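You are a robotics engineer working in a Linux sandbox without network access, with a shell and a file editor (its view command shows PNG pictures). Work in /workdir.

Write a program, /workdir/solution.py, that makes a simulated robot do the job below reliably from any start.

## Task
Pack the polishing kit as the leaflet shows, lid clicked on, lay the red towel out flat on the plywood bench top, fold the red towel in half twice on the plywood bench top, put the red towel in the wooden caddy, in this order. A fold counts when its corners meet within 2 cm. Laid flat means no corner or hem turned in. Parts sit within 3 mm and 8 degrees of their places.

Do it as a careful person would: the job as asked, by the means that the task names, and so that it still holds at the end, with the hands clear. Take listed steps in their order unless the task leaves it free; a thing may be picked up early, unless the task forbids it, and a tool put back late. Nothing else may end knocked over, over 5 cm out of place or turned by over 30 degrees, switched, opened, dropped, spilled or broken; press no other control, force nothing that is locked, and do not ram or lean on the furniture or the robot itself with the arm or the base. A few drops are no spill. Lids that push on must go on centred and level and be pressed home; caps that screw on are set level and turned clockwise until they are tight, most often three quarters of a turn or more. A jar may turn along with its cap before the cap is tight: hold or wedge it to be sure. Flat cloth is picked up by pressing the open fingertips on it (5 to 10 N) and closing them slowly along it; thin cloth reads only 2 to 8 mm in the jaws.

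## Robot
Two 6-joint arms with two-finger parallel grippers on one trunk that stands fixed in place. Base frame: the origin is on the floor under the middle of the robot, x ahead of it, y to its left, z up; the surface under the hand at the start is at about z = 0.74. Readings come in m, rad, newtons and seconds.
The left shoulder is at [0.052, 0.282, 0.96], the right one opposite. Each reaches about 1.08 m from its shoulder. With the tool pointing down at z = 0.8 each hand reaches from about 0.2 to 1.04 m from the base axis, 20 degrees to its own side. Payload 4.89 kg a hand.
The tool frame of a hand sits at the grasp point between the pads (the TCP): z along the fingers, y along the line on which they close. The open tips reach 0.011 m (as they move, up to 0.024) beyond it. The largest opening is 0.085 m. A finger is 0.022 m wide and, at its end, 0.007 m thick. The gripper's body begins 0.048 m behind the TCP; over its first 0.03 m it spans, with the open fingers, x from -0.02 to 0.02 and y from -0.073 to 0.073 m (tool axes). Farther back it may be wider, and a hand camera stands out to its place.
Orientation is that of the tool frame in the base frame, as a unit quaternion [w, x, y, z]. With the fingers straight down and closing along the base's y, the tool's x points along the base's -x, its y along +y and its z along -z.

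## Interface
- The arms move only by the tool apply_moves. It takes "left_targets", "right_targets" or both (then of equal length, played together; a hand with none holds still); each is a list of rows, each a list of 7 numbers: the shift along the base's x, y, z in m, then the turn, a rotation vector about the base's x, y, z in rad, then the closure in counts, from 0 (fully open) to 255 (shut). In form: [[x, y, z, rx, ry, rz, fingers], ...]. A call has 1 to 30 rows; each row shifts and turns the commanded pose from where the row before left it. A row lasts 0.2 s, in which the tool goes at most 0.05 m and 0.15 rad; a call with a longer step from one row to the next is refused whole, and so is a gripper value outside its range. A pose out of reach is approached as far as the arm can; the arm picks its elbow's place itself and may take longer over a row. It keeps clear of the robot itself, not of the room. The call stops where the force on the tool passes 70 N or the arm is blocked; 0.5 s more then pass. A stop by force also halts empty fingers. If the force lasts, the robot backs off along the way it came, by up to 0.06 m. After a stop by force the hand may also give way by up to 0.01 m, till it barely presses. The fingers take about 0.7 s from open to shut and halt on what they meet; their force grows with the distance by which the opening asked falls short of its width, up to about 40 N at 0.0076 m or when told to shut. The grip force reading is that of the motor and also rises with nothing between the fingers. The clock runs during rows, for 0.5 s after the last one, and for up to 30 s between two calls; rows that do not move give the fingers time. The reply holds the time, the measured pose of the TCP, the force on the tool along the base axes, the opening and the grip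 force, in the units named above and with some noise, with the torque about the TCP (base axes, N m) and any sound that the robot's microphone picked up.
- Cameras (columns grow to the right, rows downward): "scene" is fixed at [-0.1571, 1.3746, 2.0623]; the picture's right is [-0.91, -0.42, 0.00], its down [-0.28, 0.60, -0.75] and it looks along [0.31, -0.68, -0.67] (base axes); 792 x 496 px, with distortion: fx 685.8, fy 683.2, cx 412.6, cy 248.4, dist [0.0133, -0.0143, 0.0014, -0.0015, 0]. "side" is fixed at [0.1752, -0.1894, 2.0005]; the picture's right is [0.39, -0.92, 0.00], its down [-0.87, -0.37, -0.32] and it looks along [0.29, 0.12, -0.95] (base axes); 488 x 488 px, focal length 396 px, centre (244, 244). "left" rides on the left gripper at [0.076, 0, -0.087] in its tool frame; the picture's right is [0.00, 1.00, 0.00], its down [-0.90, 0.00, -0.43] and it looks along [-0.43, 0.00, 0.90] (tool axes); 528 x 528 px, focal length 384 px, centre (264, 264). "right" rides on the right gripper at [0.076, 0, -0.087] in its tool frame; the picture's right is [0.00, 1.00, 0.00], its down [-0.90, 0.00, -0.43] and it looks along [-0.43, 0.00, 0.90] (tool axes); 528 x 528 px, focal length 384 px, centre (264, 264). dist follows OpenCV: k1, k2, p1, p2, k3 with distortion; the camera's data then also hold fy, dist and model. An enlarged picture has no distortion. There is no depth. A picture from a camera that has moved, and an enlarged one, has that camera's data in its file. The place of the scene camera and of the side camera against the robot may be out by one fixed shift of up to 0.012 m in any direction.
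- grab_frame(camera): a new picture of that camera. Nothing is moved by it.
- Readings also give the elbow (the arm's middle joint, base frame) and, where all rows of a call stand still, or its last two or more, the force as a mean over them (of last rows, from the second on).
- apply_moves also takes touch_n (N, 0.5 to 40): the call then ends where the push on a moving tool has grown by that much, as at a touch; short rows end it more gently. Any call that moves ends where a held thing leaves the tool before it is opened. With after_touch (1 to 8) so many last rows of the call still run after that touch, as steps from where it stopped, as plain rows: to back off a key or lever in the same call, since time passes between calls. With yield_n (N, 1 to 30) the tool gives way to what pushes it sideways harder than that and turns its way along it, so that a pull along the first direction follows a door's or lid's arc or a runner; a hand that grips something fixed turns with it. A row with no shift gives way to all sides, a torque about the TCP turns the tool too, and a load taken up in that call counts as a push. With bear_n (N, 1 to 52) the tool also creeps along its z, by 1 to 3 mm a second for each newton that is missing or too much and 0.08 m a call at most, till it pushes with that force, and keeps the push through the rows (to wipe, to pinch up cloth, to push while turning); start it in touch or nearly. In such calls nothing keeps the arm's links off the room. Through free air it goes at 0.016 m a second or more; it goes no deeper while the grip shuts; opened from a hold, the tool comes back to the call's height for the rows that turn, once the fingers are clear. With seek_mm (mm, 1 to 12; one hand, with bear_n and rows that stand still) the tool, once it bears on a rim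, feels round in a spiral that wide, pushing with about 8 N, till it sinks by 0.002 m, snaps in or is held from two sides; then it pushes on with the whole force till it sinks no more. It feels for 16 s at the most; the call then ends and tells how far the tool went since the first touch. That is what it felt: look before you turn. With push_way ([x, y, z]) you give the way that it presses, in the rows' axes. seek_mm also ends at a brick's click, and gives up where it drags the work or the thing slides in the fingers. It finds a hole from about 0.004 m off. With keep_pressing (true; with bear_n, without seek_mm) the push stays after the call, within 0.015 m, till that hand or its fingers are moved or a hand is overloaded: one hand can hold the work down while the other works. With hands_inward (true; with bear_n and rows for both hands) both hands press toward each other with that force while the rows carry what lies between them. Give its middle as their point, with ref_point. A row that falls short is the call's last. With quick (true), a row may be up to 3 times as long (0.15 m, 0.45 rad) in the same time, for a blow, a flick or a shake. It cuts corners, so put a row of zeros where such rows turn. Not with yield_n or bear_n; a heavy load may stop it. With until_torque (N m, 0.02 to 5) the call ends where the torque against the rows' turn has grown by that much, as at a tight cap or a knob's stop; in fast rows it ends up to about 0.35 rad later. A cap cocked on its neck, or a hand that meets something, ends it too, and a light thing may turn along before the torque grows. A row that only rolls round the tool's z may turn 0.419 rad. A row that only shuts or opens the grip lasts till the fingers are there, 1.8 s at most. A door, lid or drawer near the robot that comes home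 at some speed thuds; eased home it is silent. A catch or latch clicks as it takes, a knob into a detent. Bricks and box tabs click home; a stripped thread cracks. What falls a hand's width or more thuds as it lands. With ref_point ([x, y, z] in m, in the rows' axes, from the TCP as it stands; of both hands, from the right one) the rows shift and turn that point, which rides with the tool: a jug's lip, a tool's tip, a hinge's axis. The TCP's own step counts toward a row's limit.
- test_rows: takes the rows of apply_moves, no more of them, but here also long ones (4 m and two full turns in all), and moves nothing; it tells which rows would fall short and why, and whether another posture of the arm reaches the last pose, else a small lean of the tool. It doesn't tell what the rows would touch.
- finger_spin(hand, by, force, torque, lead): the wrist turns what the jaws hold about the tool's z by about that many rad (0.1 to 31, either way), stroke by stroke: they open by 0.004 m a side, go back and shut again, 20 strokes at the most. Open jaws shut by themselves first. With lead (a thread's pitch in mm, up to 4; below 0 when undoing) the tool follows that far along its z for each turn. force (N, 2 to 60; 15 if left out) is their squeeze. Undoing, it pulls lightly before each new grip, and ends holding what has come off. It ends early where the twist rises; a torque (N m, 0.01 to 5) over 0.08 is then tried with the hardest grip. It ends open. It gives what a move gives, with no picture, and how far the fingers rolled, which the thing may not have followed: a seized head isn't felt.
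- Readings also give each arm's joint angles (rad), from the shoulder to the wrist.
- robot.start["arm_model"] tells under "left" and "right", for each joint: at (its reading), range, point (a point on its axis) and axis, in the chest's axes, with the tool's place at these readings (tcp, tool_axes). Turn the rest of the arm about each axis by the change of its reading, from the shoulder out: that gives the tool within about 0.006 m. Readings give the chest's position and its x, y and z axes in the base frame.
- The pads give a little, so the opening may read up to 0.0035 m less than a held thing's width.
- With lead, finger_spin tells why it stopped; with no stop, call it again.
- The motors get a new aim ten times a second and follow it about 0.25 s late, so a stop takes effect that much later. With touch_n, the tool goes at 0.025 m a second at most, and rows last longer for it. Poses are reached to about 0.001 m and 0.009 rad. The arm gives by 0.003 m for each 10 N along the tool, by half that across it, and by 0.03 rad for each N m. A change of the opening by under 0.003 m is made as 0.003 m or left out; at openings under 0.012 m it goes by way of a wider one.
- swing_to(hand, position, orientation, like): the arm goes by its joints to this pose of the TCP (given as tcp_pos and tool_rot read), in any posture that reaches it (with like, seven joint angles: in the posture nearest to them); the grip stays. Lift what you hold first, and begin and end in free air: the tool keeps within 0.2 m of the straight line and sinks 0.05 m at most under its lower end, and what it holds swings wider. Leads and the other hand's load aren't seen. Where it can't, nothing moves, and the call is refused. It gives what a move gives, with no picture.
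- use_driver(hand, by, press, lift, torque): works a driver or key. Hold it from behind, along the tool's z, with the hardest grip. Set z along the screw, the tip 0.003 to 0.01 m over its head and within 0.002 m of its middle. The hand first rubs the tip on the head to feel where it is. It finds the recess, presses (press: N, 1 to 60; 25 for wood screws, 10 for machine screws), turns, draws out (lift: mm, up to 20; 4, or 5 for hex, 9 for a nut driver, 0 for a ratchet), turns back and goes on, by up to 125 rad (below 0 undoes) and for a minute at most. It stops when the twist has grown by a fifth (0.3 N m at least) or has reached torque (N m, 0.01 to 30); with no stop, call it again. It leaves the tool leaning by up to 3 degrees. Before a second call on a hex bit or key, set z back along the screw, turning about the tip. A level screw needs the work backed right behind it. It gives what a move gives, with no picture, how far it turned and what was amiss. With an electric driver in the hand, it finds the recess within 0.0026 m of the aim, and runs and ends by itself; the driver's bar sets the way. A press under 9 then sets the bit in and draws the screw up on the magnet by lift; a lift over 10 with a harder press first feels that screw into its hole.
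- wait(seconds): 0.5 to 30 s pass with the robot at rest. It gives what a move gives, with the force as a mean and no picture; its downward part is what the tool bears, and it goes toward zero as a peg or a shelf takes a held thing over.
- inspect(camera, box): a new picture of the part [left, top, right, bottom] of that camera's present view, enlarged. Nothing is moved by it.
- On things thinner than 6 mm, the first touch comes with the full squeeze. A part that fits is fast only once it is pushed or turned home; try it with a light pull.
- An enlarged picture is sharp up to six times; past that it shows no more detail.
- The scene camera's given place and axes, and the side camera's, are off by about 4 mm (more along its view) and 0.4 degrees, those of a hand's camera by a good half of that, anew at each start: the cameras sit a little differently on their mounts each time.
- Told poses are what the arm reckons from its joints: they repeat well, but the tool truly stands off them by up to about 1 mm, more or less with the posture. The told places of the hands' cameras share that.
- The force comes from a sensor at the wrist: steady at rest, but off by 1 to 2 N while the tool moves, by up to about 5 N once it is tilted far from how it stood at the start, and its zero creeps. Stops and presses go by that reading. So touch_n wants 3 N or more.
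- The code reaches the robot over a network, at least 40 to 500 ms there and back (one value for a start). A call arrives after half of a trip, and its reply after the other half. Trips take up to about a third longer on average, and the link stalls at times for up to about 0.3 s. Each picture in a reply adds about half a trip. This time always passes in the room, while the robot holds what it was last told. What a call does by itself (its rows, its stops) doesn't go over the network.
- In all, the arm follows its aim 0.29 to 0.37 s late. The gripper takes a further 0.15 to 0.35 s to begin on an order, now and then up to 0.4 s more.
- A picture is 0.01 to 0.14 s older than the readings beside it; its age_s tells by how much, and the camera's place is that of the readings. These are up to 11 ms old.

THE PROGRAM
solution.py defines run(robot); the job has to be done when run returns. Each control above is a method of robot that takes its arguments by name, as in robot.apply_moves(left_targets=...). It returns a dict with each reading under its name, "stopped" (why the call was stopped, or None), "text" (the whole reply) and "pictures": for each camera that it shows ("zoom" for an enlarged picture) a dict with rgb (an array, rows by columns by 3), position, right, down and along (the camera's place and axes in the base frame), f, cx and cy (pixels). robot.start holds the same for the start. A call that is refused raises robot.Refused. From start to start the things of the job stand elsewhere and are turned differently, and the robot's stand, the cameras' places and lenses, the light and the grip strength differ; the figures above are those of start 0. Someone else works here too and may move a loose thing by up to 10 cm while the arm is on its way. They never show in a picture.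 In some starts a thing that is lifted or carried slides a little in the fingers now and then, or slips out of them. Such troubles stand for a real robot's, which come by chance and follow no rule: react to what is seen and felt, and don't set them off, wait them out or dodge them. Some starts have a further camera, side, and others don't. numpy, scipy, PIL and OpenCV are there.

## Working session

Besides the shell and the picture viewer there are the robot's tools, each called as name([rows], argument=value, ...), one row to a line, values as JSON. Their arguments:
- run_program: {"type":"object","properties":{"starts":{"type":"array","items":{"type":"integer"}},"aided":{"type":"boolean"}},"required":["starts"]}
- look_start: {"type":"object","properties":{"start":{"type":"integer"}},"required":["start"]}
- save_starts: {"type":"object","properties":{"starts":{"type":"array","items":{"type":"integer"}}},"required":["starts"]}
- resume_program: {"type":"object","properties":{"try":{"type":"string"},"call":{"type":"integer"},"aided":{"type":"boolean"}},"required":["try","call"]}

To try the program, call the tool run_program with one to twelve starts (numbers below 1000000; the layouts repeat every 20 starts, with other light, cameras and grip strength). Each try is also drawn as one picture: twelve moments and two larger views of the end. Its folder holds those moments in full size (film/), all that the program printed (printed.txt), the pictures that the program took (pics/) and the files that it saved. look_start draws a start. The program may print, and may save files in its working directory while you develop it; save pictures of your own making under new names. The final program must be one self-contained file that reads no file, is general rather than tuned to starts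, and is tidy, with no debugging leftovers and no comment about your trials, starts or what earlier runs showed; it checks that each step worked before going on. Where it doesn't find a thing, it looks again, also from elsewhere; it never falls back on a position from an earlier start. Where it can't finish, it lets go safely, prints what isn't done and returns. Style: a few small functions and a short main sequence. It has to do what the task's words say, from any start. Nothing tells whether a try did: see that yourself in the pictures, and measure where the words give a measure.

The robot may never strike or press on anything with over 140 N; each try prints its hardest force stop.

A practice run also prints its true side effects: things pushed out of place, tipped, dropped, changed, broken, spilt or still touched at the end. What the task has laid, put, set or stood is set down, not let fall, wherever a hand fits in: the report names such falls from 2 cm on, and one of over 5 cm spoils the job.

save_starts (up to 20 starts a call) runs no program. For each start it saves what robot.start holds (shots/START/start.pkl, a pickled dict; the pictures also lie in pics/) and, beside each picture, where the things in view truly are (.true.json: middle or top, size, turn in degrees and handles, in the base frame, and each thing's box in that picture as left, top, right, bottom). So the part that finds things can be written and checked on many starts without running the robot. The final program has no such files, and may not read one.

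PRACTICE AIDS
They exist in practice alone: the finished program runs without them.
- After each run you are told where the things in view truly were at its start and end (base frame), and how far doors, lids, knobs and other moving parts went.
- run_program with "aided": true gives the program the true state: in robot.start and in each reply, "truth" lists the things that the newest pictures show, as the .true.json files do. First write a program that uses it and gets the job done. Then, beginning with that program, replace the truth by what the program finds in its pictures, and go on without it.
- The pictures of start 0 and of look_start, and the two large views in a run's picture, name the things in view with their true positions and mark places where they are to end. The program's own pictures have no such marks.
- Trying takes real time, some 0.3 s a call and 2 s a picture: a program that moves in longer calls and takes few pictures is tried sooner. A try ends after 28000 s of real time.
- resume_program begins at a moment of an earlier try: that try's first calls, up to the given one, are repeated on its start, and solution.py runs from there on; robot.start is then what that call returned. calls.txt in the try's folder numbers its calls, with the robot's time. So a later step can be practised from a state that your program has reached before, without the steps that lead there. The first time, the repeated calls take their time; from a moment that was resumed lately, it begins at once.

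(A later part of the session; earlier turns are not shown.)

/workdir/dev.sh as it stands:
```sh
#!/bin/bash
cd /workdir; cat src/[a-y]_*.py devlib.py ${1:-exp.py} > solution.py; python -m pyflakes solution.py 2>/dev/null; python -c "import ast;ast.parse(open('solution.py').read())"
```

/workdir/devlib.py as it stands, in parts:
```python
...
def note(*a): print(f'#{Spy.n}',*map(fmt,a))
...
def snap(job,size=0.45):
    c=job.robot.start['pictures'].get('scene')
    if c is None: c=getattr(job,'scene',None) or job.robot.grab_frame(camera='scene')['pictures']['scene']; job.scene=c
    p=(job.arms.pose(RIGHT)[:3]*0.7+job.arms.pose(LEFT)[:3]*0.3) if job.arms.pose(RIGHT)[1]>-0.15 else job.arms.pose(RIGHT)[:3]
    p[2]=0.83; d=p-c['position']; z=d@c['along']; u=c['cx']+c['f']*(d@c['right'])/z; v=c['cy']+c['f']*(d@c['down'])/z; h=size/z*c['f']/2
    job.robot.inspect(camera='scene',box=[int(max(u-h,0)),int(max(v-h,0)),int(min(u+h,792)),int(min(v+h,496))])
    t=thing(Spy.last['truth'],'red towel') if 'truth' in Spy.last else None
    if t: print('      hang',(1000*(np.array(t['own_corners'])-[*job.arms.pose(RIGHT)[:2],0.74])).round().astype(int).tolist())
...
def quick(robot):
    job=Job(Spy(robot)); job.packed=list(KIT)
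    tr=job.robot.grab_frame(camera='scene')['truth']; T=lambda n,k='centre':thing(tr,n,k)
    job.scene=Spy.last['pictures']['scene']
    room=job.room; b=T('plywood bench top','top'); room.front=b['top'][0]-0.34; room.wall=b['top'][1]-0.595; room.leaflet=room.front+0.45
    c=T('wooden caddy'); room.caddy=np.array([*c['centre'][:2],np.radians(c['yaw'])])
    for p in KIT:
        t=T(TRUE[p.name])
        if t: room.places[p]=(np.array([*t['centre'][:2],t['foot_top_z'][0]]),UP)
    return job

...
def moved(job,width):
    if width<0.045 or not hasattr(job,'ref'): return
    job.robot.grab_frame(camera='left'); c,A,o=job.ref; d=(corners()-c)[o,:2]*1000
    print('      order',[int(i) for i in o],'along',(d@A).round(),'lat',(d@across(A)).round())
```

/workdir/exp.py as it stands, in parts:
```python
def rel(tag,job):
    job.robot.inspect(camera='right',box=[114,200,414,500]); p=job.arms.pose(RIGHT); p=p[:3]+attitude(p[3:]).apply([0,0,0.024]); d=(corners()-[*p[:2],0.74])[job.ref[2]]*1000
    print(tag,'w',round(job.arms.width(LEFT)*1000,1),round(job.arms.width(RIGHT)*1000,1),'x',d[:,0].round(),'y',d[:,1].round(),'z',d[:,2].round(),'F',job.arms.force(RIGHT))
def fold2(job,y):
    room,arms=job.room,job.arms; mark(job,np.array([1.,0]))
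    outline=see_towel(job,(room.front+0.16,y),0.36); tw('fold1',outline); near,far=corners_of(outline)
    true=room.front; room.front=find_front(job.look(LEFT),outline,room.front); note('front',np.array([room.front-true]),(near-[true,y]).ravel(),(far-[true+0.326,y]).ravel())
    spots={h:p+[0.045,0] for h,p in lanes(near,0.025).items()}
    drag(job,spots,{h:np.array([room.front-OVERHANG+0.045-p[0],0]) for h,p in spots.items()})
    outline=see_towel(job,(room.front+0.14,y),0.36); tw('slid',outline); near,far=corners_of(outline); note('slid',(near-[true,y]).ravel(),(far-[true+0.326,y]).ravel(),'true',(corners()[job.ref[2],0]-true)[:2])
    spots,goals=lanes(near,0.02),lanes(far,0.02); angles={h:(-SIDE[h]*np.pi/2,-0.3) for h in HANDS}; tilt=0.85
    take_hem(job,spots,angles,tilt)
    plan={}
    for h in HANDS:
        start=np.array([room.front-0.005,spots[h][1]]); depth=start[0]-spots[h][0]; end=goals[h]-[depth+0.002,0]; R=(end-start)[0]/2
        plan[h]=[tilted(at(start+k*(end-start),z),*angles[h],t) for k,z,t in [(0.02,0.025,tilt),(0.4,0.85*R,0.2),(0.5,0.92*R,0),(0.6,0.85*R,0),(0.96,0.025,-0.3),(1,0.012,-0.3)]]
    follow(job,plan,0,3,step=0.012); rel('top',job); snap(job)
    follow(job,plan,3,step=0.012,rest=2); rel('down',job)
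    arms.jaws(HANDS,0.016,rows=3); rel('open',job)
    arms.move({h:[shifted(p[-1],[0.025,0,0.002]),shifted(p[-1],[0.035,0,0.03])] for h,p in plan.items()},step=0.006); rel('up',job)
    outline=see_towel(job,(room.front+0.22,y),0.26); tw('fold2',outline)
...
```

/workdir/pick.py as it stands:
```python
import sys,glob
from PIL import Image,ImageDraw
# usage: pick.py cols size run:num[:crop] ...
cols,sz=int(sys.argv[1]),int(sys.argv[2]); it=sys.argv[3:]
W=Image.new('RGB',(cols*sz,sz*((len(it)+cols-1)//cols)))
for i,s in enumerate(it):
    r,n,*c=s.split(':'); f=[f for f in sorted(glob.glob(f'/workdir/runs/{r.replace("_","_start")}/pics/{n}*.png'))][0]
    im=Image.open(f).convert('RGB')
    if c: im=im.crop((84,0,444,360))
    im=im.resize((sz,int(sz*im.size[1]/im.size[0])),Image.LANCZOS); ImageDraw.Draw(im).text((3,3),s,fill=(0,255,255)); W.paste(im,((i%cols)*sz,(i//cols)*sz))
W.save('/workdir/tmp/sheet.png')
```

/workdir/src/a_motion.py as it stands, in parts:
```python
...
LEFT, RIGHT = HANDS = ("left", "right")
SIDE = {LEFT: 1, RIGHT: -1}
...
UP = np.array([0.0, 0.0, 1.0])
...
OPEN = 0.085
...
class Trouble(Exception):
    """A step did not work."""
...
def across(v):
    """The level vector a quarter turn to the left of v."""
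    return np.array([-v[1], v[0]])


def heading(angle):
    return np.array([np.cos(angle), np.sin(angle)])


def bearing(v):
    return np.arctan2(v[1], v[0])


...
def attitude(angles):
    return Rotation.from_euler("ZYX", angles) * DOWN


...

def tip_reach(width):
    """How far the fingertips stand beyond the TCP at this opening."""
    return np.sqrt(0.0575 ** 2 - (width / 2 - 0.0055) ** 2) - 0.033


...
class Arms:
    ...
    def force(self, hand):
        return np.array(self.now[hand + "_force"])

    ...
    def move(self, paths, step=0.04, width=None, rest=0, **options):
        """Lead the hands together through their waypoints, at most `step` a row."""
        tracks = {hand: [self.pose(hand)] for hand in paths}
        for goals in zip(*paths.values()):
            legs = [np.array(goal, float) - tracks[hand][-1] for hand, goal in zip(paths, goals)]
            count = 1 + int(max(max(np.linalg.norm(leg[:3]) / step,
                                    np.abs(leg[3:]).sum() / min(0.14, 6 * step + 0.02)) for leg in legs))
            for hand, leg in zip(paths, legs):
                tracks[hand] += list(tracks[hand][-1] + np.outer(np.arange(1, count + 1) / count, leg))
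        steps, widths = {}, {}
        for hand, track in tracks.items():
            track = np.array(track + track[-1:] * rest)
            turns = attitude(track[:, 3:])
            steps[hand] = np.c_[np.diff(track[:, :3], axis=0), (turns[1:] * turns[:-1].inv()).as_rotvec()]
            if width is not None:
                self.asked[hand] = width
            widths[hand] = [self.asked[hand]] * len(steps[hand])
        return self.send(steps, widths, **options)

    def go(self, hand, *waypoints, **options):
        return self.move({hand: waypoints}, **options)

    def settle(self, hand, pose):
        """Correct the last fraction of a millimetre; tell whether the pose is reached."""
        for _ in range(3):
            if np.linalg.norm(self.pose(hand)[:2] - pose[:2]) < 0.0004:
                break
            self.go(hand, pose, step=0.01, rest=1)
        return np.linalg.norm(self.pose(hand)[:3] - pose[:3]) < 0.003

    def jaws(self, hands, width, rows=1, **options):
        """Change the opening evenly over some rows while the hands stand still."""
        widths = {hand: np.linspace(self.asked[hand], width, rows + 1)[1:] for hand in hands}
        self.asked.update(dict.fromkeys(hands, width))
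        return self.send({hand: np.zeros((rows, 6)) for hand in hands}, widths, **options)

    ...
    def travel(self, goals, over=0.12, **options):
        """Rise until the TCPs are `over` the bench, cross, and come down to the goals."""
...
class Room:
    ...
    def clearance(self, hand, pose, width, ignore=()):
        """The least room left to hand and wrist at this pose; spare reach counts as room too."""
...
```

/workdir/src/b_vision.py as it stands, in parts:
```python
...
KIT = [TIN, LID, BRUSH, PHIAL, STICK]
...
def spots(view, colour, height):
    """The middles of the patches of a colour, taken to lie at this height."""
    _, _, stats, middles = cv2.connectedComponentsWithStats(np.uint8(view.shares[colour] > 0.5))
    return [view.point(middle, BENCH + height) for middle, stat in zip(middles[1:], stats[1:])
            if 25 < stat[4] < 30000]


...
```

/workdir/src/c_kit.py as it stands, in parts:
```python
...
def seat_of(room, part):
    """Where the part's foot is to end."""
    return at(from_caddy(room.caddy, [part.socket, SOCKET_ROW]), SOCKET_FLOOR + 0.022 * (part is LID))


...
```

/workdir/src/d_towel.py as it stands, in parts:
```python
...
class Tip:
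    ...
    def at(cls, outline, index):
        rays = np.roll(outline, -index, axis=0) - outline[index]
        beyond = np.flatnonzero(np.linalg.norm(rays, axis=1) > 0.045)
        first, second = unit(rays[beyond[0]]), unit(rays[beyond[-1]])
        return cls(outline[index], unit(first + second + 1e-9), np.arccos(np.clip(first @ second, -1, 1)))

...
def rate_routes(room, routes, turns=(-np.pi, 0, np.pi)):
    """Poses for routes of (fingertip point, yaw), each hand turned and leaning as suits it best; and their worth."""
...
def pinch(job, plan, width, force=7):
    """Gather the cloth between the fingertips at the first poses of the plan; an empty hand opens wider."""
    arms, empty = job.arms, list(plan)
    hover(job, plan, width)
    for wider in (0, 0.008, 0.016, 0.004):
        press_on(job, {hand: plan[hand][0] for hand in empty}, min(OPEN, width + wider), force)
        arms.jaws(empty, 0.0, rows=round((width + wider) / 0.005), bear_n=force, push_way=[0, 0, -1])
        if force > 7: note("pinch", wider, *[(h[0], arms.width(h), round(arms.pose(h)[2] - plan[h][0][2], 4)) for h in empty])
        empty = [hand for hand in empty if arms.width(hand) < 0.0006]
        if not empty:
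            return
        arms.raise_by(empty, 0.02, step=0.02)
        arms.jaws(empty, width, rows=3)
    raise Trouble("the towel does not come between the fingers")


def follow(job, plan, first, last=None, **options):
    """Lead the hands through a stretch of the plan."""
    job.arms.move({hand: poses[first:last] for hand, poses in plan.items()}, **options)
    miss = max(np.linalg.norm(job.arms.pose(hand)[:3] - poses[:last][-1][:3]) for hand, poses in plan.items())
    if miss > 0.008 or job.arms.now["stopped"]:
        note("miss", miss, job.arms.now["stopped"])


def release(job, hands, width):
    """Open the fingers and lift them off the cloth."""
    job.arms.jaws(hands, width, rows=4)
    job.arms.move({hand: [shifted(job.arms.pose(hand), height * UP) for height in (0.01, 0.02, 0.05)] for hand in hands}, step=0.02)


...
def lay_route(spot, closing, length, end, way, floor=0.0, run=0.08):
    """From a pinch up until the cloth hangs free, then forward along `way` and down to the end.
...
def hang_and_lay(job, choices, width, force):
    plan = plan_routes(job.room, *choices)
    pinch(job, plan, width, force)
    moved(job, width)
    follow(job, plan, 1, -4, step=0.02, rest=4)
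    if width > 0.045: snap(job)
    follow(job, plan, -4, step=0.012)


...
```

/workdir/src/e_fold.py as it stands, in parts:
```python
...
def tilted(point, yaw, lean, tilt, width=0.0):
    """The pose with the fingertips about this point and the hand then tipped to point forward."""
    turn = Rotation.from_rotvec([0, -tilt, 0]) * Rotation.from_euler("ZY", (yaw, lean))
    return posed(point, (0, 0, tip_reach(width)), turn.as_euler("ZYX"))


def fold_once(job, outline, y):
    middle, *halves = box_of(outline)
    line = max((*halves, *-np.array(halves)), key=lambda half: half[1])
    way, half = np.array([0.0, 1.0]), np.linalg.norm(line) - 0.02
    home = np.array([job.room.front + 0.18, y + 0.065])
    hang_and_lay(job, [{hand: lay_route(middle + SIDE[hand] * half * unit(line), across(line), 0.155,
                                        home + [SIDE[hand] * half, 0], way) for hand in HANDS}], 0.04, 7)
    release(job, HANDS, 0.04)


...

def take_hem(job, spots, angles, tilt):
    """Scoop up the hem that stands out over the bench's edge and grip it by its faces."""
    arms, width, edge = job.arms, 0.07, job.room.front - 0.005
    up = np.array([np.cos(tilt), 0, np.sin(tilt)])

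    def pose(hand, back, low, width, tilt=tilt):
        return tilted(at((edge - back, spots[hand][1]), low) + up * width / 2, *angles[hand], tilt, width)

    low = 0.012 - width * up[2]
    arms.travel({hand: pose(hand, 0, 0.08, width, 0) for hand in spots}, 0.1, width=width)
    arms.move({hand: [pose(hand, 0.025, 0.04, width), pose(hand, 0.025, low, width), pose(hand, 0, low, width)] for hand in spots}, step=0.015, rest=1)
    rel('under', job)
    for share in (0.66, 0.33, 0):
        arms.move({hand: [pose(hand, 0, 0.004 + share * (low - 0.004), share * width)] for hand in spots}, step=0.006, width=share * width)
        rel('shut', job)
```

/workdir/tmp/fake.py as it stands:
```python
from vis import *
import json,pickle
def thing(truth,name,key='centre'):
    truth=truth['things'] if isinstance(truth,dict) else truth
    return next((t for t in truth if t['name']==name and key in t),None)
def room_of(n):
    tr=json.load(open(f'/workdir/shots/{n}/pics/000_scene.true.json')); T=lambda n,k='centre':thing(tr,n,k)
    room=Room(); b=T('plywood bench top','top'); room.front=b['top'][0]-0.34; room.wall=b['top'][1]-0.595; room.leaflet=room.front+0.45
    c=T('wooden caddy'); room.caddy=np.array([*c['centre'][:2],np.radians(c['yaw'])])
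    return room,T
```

View /workdir/runs/032_start1/film.png

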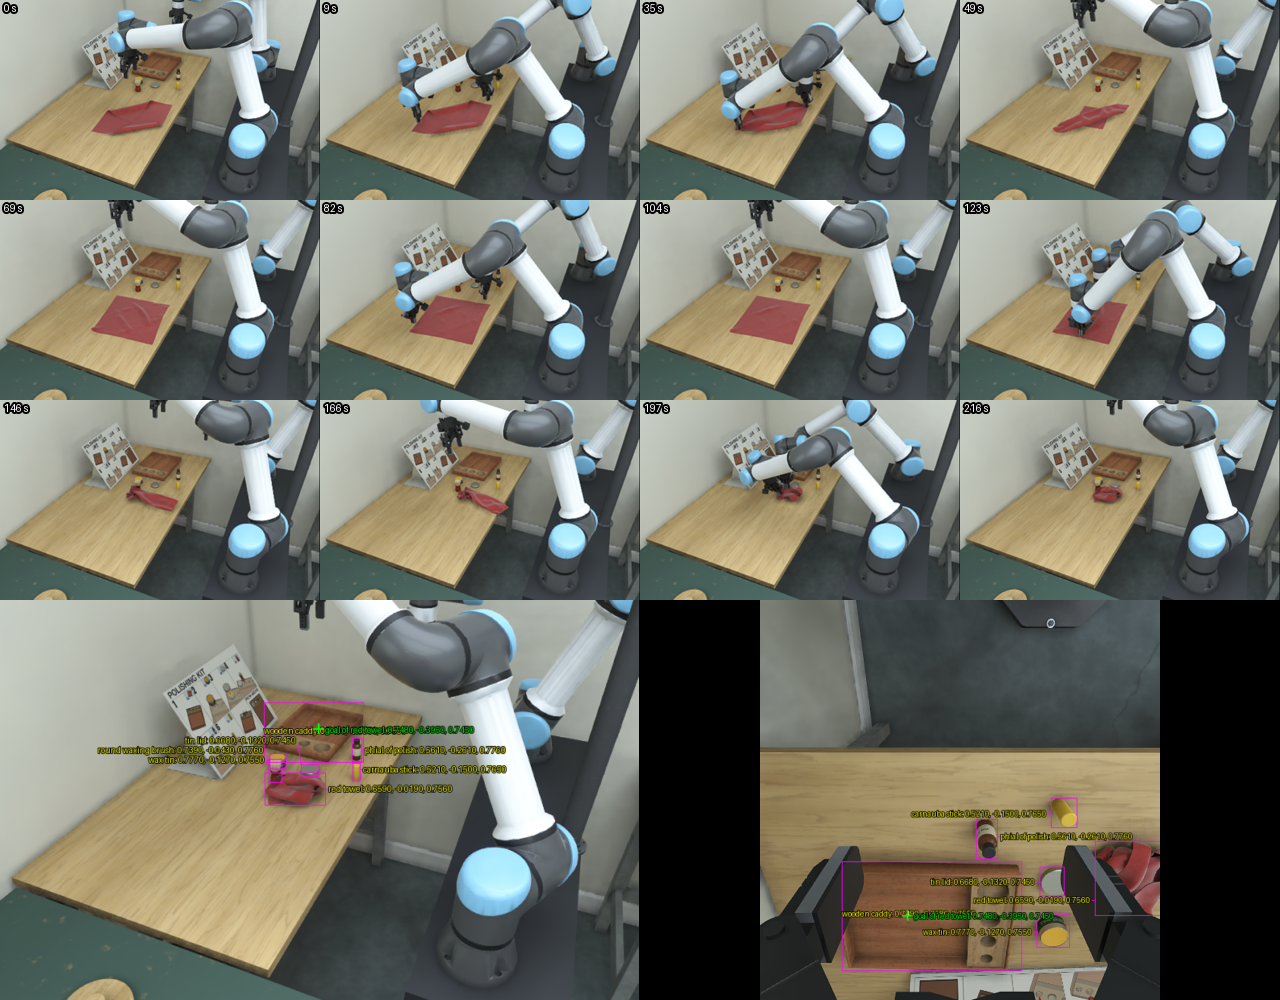

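```bash
cd /workdir
python - <<'E'
import re
s=open('src/d_towel.py').read()
old=s[s.index('def follow('):s.index('def release(')]
new='''def lead(job, paths, **options):
    """Lead the hands through their waypoints, and make sure that they get there."""
    arms = job.arms
    ran = arms.move(paths, **options)
    if not ran or max(np.linalg.norm(arms.pose(hand)[:3] - poses[-1][:3]) for hand, poses in paths.items()) > 0.008:
        note("miss", *[arms.pose(hand)[:3] - poses[-1][:3] for hand, poses in paths.items()], arms.now["text"][:0])
        raise Trouble(arms.now["stopped"] or "a hand does not get to its place")


def follow(job, plan, first, last=None, **options):
    """Lead the hands through a stretch of the plan."""
    lead(job, {hand: poses[first:last] for hand, poses in plan.items()}, **options)


'''
s=s.replace(old,new)
s=s.replace('''        if force > 7: note("pinch", wider, *[(h[0], arms.width(h), round(arms.pose(h)[2] - plan[h][0][2], 4)) for h in empty])
''','').replace('''    moved(job, width)
''','').replace('''    if width > 0.045: snap(job)
''','')
s=s.replace('''        arms.jaws(empty, 0.0, rows=round((width + wider) / 0.005), bear_n=force, push_way=[0, 0, -1])
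''','''        for _ in range(3):
            arms.asked.update({hand: min(OPEN, max(0.0, arms.width(hand))) for hand in empty})
            if arms.jaws(empty, 0.0, rows=9, bear_n=force, push_way=[0, 0, -1]):
                break
''')
open('src/d_towel.py','w').write(s)
s=open('src/a_motion.py').read()
s=s.replace('''    def go(self, hand''','''    def reaches(self, paths):
        """Whether the arms can get through these waypoints."""
        rows = {}
        for hand, path in paths.items():
            steps = steps_along(np.array([self.pose(hand), *path]))
            rows[hand + "_targets"] = np.c_[steps, np.zeros(len(steps))].tolist()
        return "short" not in self.robot.test_rows(**rows)["text"]

    def go(self, hand''')
s=s.replace('''            track = np.array(track + track[-1:] * rest)
            turns = attitude(track[:, 3:])
            steps[hand] = np.c_[np.diff(track[:, :3], axis=0), (turns[1:] * turns[:-1].inv()).as_rotvec()]
''','''            steps[hand] = steps_along(np.array(track + track[-1:] * rest))
''')
s=s.replace('''def tip_reach(width):''','''def steps_along(poses):
    """The shift and the turn from each pose to the next."""
    turns = attitude(poses[:, 3:])
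    return np.c_[np.diff(poses[:, :3], axis=0), (turns[1:] * turns[:-1].inv()).as_rotvec()]


def tip_reach(width):''')
open('src/a_motion.py','w').write(s)
s=open('src/e_fold.py').read()
s=s.replace("key=lambda half: half[1])","key=lambda half: half @ heading(0.5))").replace("np.array([0.0, 1.0]), np.linalg.norm(line)","np.array([0.0, -1.0]), np.linalg.norm(line)").replace("job.room.front + 0.18, y + 0.065","job.room.front + 0.18, y - 0.065")
s=s[:s.index('def take_hem')]+'''def take_hem(job, spots, angles):
    """Scoop up the hem that stands out over the bench's edge and grip it by its faces; give the hands' tilt."""
    arms, edge = job.arms, job.room.front - 0.004

    def poses(stations):
        """Stations of the lower fingertip: how far back from the edge, how high, the opening and the tilt."""
        return {hand: [tilted(at((edge - back + width / 2 * np.cos(tilt), spot[1]), height + width / 2 * np.sin(tilt)),
                              *angles[hand], tilt, width) for back, height, width, tilt in stations]
                for hand, spot in spots.items()}

    width = 0.075
    arms.travel({hand: path[0] for hand, path in poses([(0, 0.07, width, 0)]).items()}, 0.1, width=width)
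    for tilt in (0.8, 0.7, 0.6, 0.5):
        low = 0.012 - width * np.sin(tilt)
        under = poses([(0.02, 0.03, width, tilt), (0.02, low, width, tilt), (0, low, width, tilt)])
        if arms.reaches(under):
            break
    lead(job, under, step=0.015, rest=1)
    rel('under %.1f' % tilt, job)
    for share in (0.66, 0.33, 0):
        lead(job, poses([(0, 0.004 + share * (low - 0.004), share * width, tilt)]), step=0.006, width=share * width)
        if share < 0.5: rel('shut', job)
    return tilt
'''
open('src/e_fold.py','w').write(s)
s=open('exp.py').read()
s=s.replace("; tilt=0.85\n    take_hem(job,spots,angles,tilt)","\n    tilt=take_hem(job,spots,angles)").replace("room.front-0.005","room.front-0.004")
s=s.replace("        plan[h]=[tilted","        back=next((t for t in (-0.3,-0.15) if all(room.clearance(k,tilted(at(goals[k]-[0.02,0],0.012),*angles[k],t),0.02)>0 for k in HANDS)),0)\n        plan[h]=[tilted").replace("0.025,-0.3),(1,0.012,-0.3)","0.025,back),(1,0.012,back)")
s=s.replace("+0.19","+0.17").replace("camera='right',box","camera='left',box").replace("p=job.arms.pose(RIGHT); p=p","p=job.arms.pose(LEFT); p=p").replace("'F',job.arms.force(RIGHT)","")
open('exp.py','w').write(s)
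s=open('devlib.py').read().replace("b['top'][0]-0.34;","b['top'][0]-0.35;").replace("room.front+0.45","room.front+0.46"); open('devlib.py','w').write(s)
s=open('tmp/fake.py').read().replace("b['top'][0]-0.34;","b['top'][0]-0.35;").replace("room.front+0.45","room.front+0.46"); open('tmp/fake.py','w').write(s)
E
./dev.sh; cat > tmp/chk2.py <<'E'
from fake import *
for n in range(20):
    room,T=room_of(n); out=[]
    for p in KIT: room.places[p]=(seat_of(room,p),UP)
    c=np.array(T('red towel')['own_corners'])[:,:2]; m=(c[1]+c[3])/2; d=bearing(c[3]-c[1]); u=max((heading(d+np.pi/4+k*np.pi/2) for k in range(4)),key=lambda h:h@heading(0.5))
    for y in (-0.02,0.03,0.08):
      home=np.array([room.front+.18,y-.065])
      plan,w=rate_routes(room,{h:lay_route(m+SIDE[h]*.143*u,across(u),0.155,home+[SIDE[h]*.143,0],np.array([0,-1.])) for h in HANDS})
      out+=[round(float(w),3),[np.round(p[-1][3:5],1).tolist() for p in plan.values()]]
    print(n,round(room.front,2),round(bearing(u),2),out)
E
./py tmp/chk2.py
```

```text
0 0.34 0.12 [0.04, [[-0.0, -0.0], [-0.0, -0.0]], 0.038, [[-0.0, -0.0], [-0.0, -0.0]], 0.038, [[-0.0, 0.1], [-0.0, -0.0]]]
1 0.44 0.1 [0.04, [[-0.0, -0.0], [-0.0, -0.0]], 0.038, [[-0.0, -0.0], [-0.0, -0.1]], 0.037, [[-0.0, -0.0], [-0.0, -0.2]]]
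2 0.44 0.12 [0.039, [[-0.0, -0.0], [-0.0, -0.0]], 0.038, [[-0.0, 0.1], [-0.0, -0.0]], 0.037, [[-0.0, -0.0], [-0.0, -0.2]]]
3 0.49 0.16 [0.036, [[-0.0, -0.1], [-0.0, -0.1]], 0.038, [[-0.0, -0.0], [-0.0, -0.1]], 0.035, [[-0.0, -0.0], [-0.0, -0.3]]]
4 0.49 -0.02 [0.035, [[-0.0, -0.1], [-0.0, -0.2]], 0.038, [[-0.0, -0.0], [-0.0, -0.1]], 0.035, [[-0.0, 0.1], [-0.0, -0.2]]]
5 0.54 -0.13 [0.03, [[-0.0, -0.3], [-0.0, -0.3]], 0.033, [[-0.0, -0.2], [-0.0, -0.2]], 0.029, [[-0.0, -0.2], [-0.0, -0.5]]]
6 0.54 0.34 [0.03, [[-0.0, -0.3], [-0.0, -0.3]], 0.034, [[-0.0, -0.1], [-0.0, -0.1]], 0.031, [[-0.0, -0.1], [-0.0, -0.4]]]
7 0.49 0.01 [0.035, [[-0.0, -0.1], [-0.0, -0.1]], 0.038, [[-0.0, -0.0], [-0.0, -0.1]], 0.035, [[-0.0, -0.0], [-0.0, -0.3]]]
8 0.49 -0.04 [0.032, [[-0.0, -0.1], [-0.0, -0.4]], 0.034, [[-0.0, -0.0], [-0.0, -0.4]], 0.034, [[-0.0, -0.0], [-0.0, -0.4]]]
9 0.54 -0.09 [0.031, [[-0.0, -0.3], [-0.0, -0.3]], 0.035, [[-0.0, -0.1], [-0.0, -0.2]], 0.032, [[-0.0, -0.1], [-0.0, -0.4]]]
10 0.34 0.47 [0.038, [[0.0, -0.0], [0.0, -0.0]], 0.037, [[0.0, -0.0], [0.0, -0.0]], 0.037, [[0.0, 0.1], [0.0, -0.0]]]
11 0.44 -0.16 [0.033, [[-0.0, -0.0], [-0.0, -0.4]], 0.033, [[-0.0, -0.0], [-0.0, -0.4]], 0.033, [[-0.0, -0.0], [-0.0, -0.4]]]
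12 0.49 0.16 [0.036, [[-0.0, -0.1], [-0.0, -0.1]], 0.038, [[-0.0, -0.0], [-0.0, -0.1]], 0.035, [[-0.0, 0.1], [-0.0, -0.2]]]
13 0.49 0.37 [0.036, [[-0.0, -0.1], [-0.0, -0.1]], 0.037, [[-0.0, -0.0], [-0.0, -0.1]], 0.034, [[-0.0, -0.0], [-0.0, -0.3]]]
14 0.34 -0.1 [0.037, [[-0.0, -0.0], [-0.0, -0.2]], 0.037, [[-0.0, -0.0], [-0.0, -0.2]], 0.037, [[-0.0, -0.0], [-0.0, -0.2]]]
15 0.49 0.26 [0.036, [[-0.0, -0.1], [-0.0, -0.1]], 0.037, [[-0.0, -0.0], [-0.0, -0.1]], 0.034, [[-0.0, -0.0], [-0.0, -0.3]]]
16 0.34 0.35 [0.039, [[-0.0, -0.0], [-0.0, -0.0]], 0.037, [[-0.0, -0.0], [-0.0, -0.0]], 0.037, [[-0.0, -0.0], [-0.0, -0.1]]]
17 0.44 0.28 [0.039, [[-0.0, -0.0], [-0.0, -0.0]], 0.037, [[-0.0, -0.0], [-0.0, -0.1]], 0.036, [[-0.0, -0.0], [-0.0, -0.2]]]
18 0.54 -0.05 [0.031, [[-0.0, -0.3], [-0.0, -0.3]], 0.035, [[-0.0, -0.1], [-0.0, -0.2]], 0.032, [[-0.0, -0.0], [-0.0, -0.3]]]
19 0.44 -0.15 [0.033, [[-0.0, -0.0], [-0.0, -0.4]], 0.033, [[-0.0, -0.0], [-0.0, -0.4]], 0.033, [[-0.0, -0.0], [-0.0, -0.4]]]
```

run_program(starts=[5,6,9,13], aided=true)

```text
start 5: the program ran to its end; ended at 164 s after 79 calls; force stops 0; side effects: none; picture: runs/033_start5/film.png
truly, at the start (base frame, m): wooden caddy middle [0.76, -0.482, 0.755], turned 88.0 degrees; wax tin middle [0.897, -0.293, 0.755], turned 105.0 degrees; round waxing brush middle [0.717, -0.243, 0.776], turned -179.0 degrees; phial of polish middle [0.826, -0.1, 0.776], turned -154.0 degrees; carnauba stick middle [0.705, -0.17, 0.765], turned -142.0 degrees; tin lid middle [0.851, -0.202, 0.745], turned -47.0 degrees; red towel middle [0.768, 0.096, 0.744], its own corners [[0.722, 0.077, 0.742], [0.589, -0.05, 0.741], [0.777, 0.136, 0.742], [0.955, 0.231, 0.741]], 68% lying open; plywood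 bench top top [0.89, -0.135, 0.74], turned -90.0 degrees; wooden caddy top [0.797, -0.483, 0.745], turned 88.0 degrees
truly, at the end (base frame, m): wooden caddy middle [0.76, -0.482, 0.755], turned 88.0 degrees; wax tin middle [0.897, -0.293, 0.755], turned 105.0 degrees; round waxing brush middle [0.717, -0.243, 0.776], turned -179.0 degrees; phial of polish middle [0.826, -0.1, 0.776], turned -154.0 degrees; carnauba stick middle [0.705, -0.17, 0.765], turned -142.0 degrees; tin lid middle [0.851, -0.202, 0.745], turned -47.0 degrees; red towel middle [0.772, 0.099, 0.744], its own corners [[0.857, 0.18, 0.741], [0.855, 0.18, 0.744], [0.839, 0.176, 0.741], [0.839, 0.181, 0.743]], 27% lying open; plywood bench top top [0.89, -0.135, 0.74], turned -90.0 degrees; wooden caddy top [0.797, -0.483, 0.745], turned 88.0 degrees
#35 TW flat open 1.000 top 5 01,12,23,30,02,13: 326 326 329 327 459 466 box 326 x 324 fill 0.959 area 0.954
#45 TW fold1 open 0.500 top 14 01,12,23,30,02,13: 2 328 5 329 328 329 box 328 x 163 fill 0.962 area 0.485
#46 front [0.] [ 25.1 -75.5  17.8  87. ] [ 14.7 -75.   17.4  83.6]
#53 TW slid open 0.510 top 13 01,12,23,30,02,13: 3 323 4 325 324 325 box 331 x 166 fill 0.946 area 0.490
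#53 slid [-12.2 -78.2 -21.4  84.4] [-14.  -53.  -26.5 104.8] true [-21. -22.]
under 0.8 w 75.2 75.2 x [-50. -51. 273. 274.] y [21. 24. 44. 48.] z [-12. -10.   1.   3.]
shut w 24.4 24.0 x [-26. -28. 294. 294.] y [18. 21. 40. 44.] z [ 8. 13.  1.  3.]
shut w 2.8 2.8 x [-18. -20. 297. 296.] y [18. 20. 42. 47.] z [23. 26.  1.  2.]
top w 2.8 2.4 x [ -1.   0. 154. 153.] y [18. 20. 32. 37.] z [155. 157.   1.   2.]
      hang [[-9, 148, 157], [-10, 146, 155], [145, 160, 1], [144, 165, 2]]
down w 2.8 2.8 x [ 3.  4. 16. 16.] y [18. 20. 21. 26.] z [39. 40.  1.  3.]
open w 16.0 15.6 x [ 7. 10. 16. 15.] y [18. 19. 21. 27.] z [40. 39.  1.  2.]
up w 16.0 15.6 x [  2.   4. -14. -14.] y [25. 25. 21. 26.] z [4. 1. 1. 3.]
#79 TW fold2 open 0.270 top 16 01,12,23,30,02,13: 2 16 5 18 18 16 box 166 x 164 fill 0.960 area 0.247
       [[0, 0, 1], [-2, 0, 4], [-18, -4, 1], [-18, 1, 3]]

start 6: the program ran to its end; ended at 179 s after 77 calls; force stops 0; side effects: none; picture: runs/033_start6/film.png
truly, at the start (base frame, m): wooden caddy middle [0.752, -0.422, 0.755], turned 88.0 degrees; wax tin middle [0.884, -0.216, 0.755], turned -97.0 degrees; round waxing brush middle [0.691, -0.214, 0.776], turned 116.0 degrees; phial of polish middle [0.752, -0.241, 0.776], turned -125.0 degrees; carnauba stick middle [0.701, -0.108, 0.765], turned 82.0 degrees; tin lid middle [0.851, -0.098, 0.745], turned 179.0 degrees; red towel middle [0.776, 0.108, 0.744], its own corners [[0.745, 0.07, 0.742], [0.684, -0.102, 0.745], [0.766, 0.148, 0.742], [0.882, 0.313, 0.741]], 68% lying open; plywood bench top top [0.89, -0.085, 0.74], turned -90.0 degrees; wooden caddy top [0.789, -0.424, 0.745], turned 88.0 degrees
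truly, at the end (base frame, m): wooden caddy middle [0.752, -0.422, 0.755], turned 88.0 degrees; wax tin middle [0.884, -0.216, 0.755], turned -97.0 degrees; round waxing brush middle [0.691, -0.214, 0.776], turned 116.0 degrees; phial of polish middle [0.752, -0.241, 0.776], turned -125.0 degrees; carnauba stick middle [0.702, -0.11, 0.765], turned 82.0 degrees; tin lid middle [0.851, -0.098, 0.745], turned 179.0 degrees; red towel middle [0.766, 0.071, 0.744], its own corners [[0.857, 0.153, 0.741], [0.848, 0.142, 0.744], [0.832, 0.147, 0.741], [0.831, 0.154, 0.742]], 27% lying open; plywood bench top top [0.89, -0.085, 0.74], turned -90.0 degrees; wooden caddy top [0.789, -0.424, 0.745], turned 88.0 degrees; leaflet middle [1.057, -0.285, 0.873], turned -95.0 degrees
#35 TW flat open 1.000 top 5 01,12,23,30,02,13: 325 322 326 328 458 461 box 331 x 327 fill 0.958 area 0.979
#45 TW fold1 open 0.500 top 17 01,12,23,30,02,13: 17 326 5 328 327 328 box 335 x 167 fill 0.962 area 0.508
#46 front [-5.] [ 17.7 -77.   11.9  89.4] [ 17.2 -74.7  17.9  86.4]
#53 TW slid open 0.500 top 14 01,12,23,30,02,13: 16 318 6 325 322 321 box 340 x 168 fill 0.932 area 0.504
#53 slid [-29.6 -75.6 -20.3  89.8] [-24.7 -78.1 -25.   83.6] true [-22. -18.]
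under 0.8 w 74.7 75.3 x [-46. -42. 276. 279.] y [21.  5. 12. 18.] z [-12. -17.   1.   2.]
shut w 24.8 24.5 x [-23. -19. 298. 300.] y [16.  1.  9. 14.] z [4. 1. 1. 2.]
shut w 2.5 2.8 x [-17. -13. 299. 299.] y [16.  1.  5. 12.] z [21. 15.  1.  2.]
top w 2.5 2.5 x [  0.  -1. 151. 151.] y [16.  0.  9. 16.] z [159. 153.   1.   2.]
      hang [[3, 147, 159], [2, 131, 154], [154, 140, 1], [154, 147, 2]]
down w 2.5 2.5 x [6. 4. 7. 6.] y [17.  1. 12. 19.] z [34. 30.  1.  3.]
open w 16.4 15.5 x [12.  9.  6.  5.] y [14. -0. 12. 19.] z [34. 31.  1.  2.]
up w 16.4 15.5 x [  5.  -4. -20. -21.] y [17.  6. 11. 18.] z [1. 4. 1. 2.]
#77 TW fold2 open 0.270 top 16 01,12,23,30,02,13: 14 16 7 26 25 20 box 187 x 182 fill 0.947 area 0.304
       [[0, 0, 1], [-9, -11, 4], [-25, -6, 1], [-26, 1, 2]]

start 9: the program crashed; ended at 170 s after 62 calls; force stops 0; side effects: shop towel is still touched; picture: runs/033_start9/film.png
truly, at the start (base frame, m): wooden caddy middle [0.824, -0.503, 0.755], turned 8.0 degrees; wax tin middle [0.898, -0.139, 0.755], turned 18.0 degrees; round waxing brush middle [0.986, -0.274, 0.776], turned -80.0 degrees; phial of polish middle [0.831, -0.218, 0.776], turned -137.0 degrees; carnauba stick middle [0.74, -0.26, 0.765], turned 18.0 degrees; tin lid middle [0.795, -0.093, 0.745], turned -3.0 degrees; red towel middle [0.753, 0.137, 0.744], its own corners [[0.709, 0.117, 0.742], [0.581, -0.015, 0.741], [0.761, 0.179, 0.742], [0.935, 0.28, 0.741]], 68% lying open; plywood bench top top [0.89, -0.085, 0.74], turned -90.0 degrees; wooden caddy top [0.829, -0.54, 0.745], turned 8.0 degrees
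truly, at the end (base frame, m): wooden caddy middle [0.824, -0.503, 0.755], turned 8.0 degrees; wax tin middle [0.898, -0.139, 0.755], turned 18.0 degrees; round waxing brush middle [0.986, -0.274, 0.776], turned -80.0 degrees; phial of polish middle [0.831, -0.218, 0.776], turned -137.0 degrees; carnauba stick middle [0.74, -0.26, 0.765], turned 18.0 degrees; tin lid middle [0.795, -0.093, 0.745], turned -3.0 degrees; red towel middle [0.667, 0.079, 0.744], its own corners [[0.513, 0.159, 0.77], [0.515, 0.153, 0.768], [0.83, 0.155, 0.741], [0.829, 0.158, 0.742]], 49% lying open; plywood bench top top [0.89, -0.085, 0.74], turned -90.0 degrees; wooden caddy top [0.829, -0.54, 0.745], turned 8.0 degrees
#35 TW flat open 1.000 top 6 01,12,23,30,02,13: 327 327 327 325 460 464 box 325 x 324 fill 0.967 area 0.964
#39 ! apply_moves stopped in row 8 (right hand): the held thing left the tool; the commanded pose is now the measured one []
#46 TW fold1 open 0.520 top 14 01,12,23,30,02,13: 7 328 2 328 327 329 box 331 x 163 fill 0.964 area 0.492
#47 front [0.5] [ 22.2 -81.3  13.9  81.2] [ 17.3 -76.9  14.   82.9]
#54 TW slid open 0.520 top 10 01,12,23,30,02,13: 7 322 3 324 323 322 box 327 x 167 fill 0.947 area 0.487
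#54 slid [-18.6 -80.5 -15.5  83.1] [-24.7 -87.  -22.7  72. ] true [-19. -20.]
under 0.8 w 75.1 75.1 x [-49. -50. 273. 274.] y [17. 24. 14. 17.] z [-15. -11.   1.   2.]
shut w 24.4 24.7 x [-30. -35. 289. 290.] y [13. 17. 17. 20.] z [10. 16.  1.  3.]
#62 ! apply_moves stopped in row 2 (left hand): the held thing left the tool; the commanded pose is now the measured one []
#62 miss [ 0.8 -0.7  2.8] [0.9 0.6 3.3] 
Traceback (most recent call last):
  File "solution.py", line 1270, in run
    fold2(job,y)
    ~~~~~^^^^^^^
  File "solution.py", line 1254, in fold2
    tilt=take_hem(job,spots,angles)
  File "solution.py", line 1172, in take_hem
    lead(job, poses([(0, 0.004 + share * (low - 0.004), share * width, tilt)]), step=0.006, width=share * width)
    ~~~~^^^^^^^^^^^^^^^^^^^^^^^^^^^^^^^^^^^^^^^^^^^^^^^^^^^^^^^^^^^^^^^^^^^^^^^^^^^^^^^^^^^^^^^^^^^^^^^^^^^^^^^^
  File "solution.py", line 1007, in lead
    raise Trouble(arms.now["stopped"] or "a hand does not get to its place")
<run_path>.Trouble: stopped in row 2 (left hand): the held thing left the tool; the commanded pose is now the measured one

start 13: the program ran to its end; ended at 169 s after 71 calls; force stops 0; side effects: none; picture: runs/033_start13/film.png
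truly, at the start (base frame, m): wooden caddy middle [0.678, -0.313, 0.755], turned -90.0 degrees; wax tin middle [0.824, -0.116, 0.755], turned -46.0 degrees; round waxing brush middle [0.561, -0.14, 0.776], turned -112.0 degrees; phial of polish middle [0.627, -0.086, 0.776], turned 107.0 degrees; carnauba stick middle [0.667, -0.155, 0.765], turned 68.0 degrees; tin lid middle [0.721, -0.086, 0.745], turned 87.0 degrees; red towel middle [0.69, 0.194, 0.744], its own corners [[0.659, 0.155, 0.742], [0.603, -0.02, 0.741], [0.678, 0.234, 0.742], [0.789, 0.402, 0.741]], 68% lying open; plywood bench top top [0.84, -0.035, 0.74], turned -90.0 degrees; wooden caddy top [0.641, -0.313, 0.745], turned -90.0 degrees
truly, at the end (base frame, m): wooden caddy middle [0.678, -0.313, 0.755], turned -90.0 degrees; wax tin middle [0.824, -0.116, 0.755], turned -46.0 degrees; round waxing brush middle [0.561, -0.14, 0.776], turned -112.0 degrees; phial of polish middle [0.627, -0.086, 0.776], turned 107.0 degrees; carnauba stick middle [0.667, -0.155, 0.765], turned 68.0 degrees; tin lid middle [0.721, -0.086, 0.745], turned 87.0 degrees; red towel middle [0.723, 0.068, 0.745], its own corners [[0.817, 0.157, 0.741], [0.801, 0.126, 0.753], [0.778, 0.147, 0.741], [0.775, 0.156, 0.741]], 28% lying open; plywood bench top top [0.84, -0.035, 0.74], turned -90.0 degrees; wooden caddy top [0.641, -0.313, 0.745], turned -90.0 degrees; leaflet middle [0.997, -0.235, 0.873], turned -97.0 degrees
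#33 TW flat open 0.990 top 10 01,12,23,30,02,13: 323 326 326 327 463 457 box 328 x 326 fill 0.937 area 0.946
#43 TW fold1 open 0.510 top 25 01,12,23,30,02,13: 33 314 9 327 330 312 box 330 x 164 fill 0.952 area 0.487
#44 front [0.5] [ 23.1 -82.1   8.6  75.9] [ 16.5 -78.2  10.6  84.7]
#51 TW slid open 0.500 top 20 01,12,23,30,02,13: 30 313 9 324 327 310 box 330 x 164 fill 0.956 area 0.490
#51 slid [-22.1 -81.5 -18.7  78.8] [-23.2 -90.4 -21.4  71.5] true [-20.  -6.]
under 0.8 w 75.3 75.3 x [-49. -35. 275. 278.] y [24. -3. 19. 10.] z [ -9. -10.   1.   1.]
shut w 24.3 24.3 x [-25. -13. 288. 291.] y [ 19. -12.   9.   0.] z [ 6. -5.  1.  1.]
shut w 11.1 2.7 x [-22. -10. 289. 292.] y [ 19. -11.  11.   2.] z [17.  4.  1.  1.]
top w 10.5 2.7 x [ -5.  -6. 143. 146.] y [ 20. -12.  15.   6.] z [158. 140.   1.   1.]
      hang [[-1, 148, 158], [-2, 116, 140], [150, 134, 1], [147, 143, 1]]
down w 9.6 2.7 x [ 4. -1. -1.  2.] y [ 21. -10.  20.  12.] z [36. 22.  1.  1.]
open w 15.6 15.9 x [13.  3. -2.  1.] y [ 16. -16.  19.  11.] z [43. 29.  1.  1.]
up w 15.6 15.9 x [  5. -11. -37. -34.] y [ 21. -10.  20.  11.] z [ 1. 13.  1.  1.]
#71 TW fold2 open 0.280 top 21 01,12,23,30,02,13: 34 31 9 42 40 39 box 181 x 169 fill 0.947 area 0.273
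       [[0, 0, 1], [-16, -31, 13], [-39, -10, 1], [-42, -1, 1]]
```

```bash
cd /workdir; for s in 5 6 13; do ls runs/033_start$s/pics | grep png | tr '\n' ' '; echo; done
```

```text
000_left.png 000_right.png 000_scene.png 000_side.png 001_scene.png 003_left.png 017_left.png 027_left.png 036_left.png 039_left.png 041_left.png 044_left.png 046_left.png 060_left.png 061_left.png 070_left.png 075_zoom.png 079_zoom.png 081_zoom.png 083_zoom.png 084_zoom.png 087_zoom.png 089_zoom.png 091_zoom.png 093_left.png 095_left.png 098_left.png 100_left.png 
000_left.png 000_right.png 000_scene.png 000_side.png 001_scene.png 003_left.png 017_left.png 027_left.png 036_left.png 039_left.png 041_left.png 044_left.png 046_left.png 060_left.png 061_left.png 070_left.png 075_zoom.png 078_zoom.png 080_zoom.png 083_zoom.png 084_zoom.png 086_zoom.png 089_zoom.png 091_zoom.png 093_left.png 095_left.png 097_left.png 
000_left.png 000_right.png 000_scene.png 000_side.png 001_scene.png 003_left.png 024_left.png 034_left.png 036_left.png 039_left.png 041_left.png 044_left.png 058_left.png 059_left.png 068_left.png 073_zoom.png 076_zoom.png 078_zoom.png 081_zoom.png 082_zoom.png 084_zoom.png 086_zoom.png 089_zoom.png 091_left.png 
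```

```bash
cd /workdir; python pick.py 5 330 033_5:060 033_5:070 033_5:075 033_5:081 033_5:100 033_6:046 033_6:060 033_6:070 033_6:087 033_6:097 033_13:044 033_13:058 033_13:068 033_13:078 033_13:091 2>&1 | tail -1 || true; python pick.py 5 330 033_5:060 033_5:070 033_5:075 033_5:081 033_5:100 033_6:046 033_6:060 033_6:070 033_6:086 033_6:097 033_13:044 033_13:058 033_13:068 033_13:078 033_13:091
```

```text
IndexError: list index out of range
```

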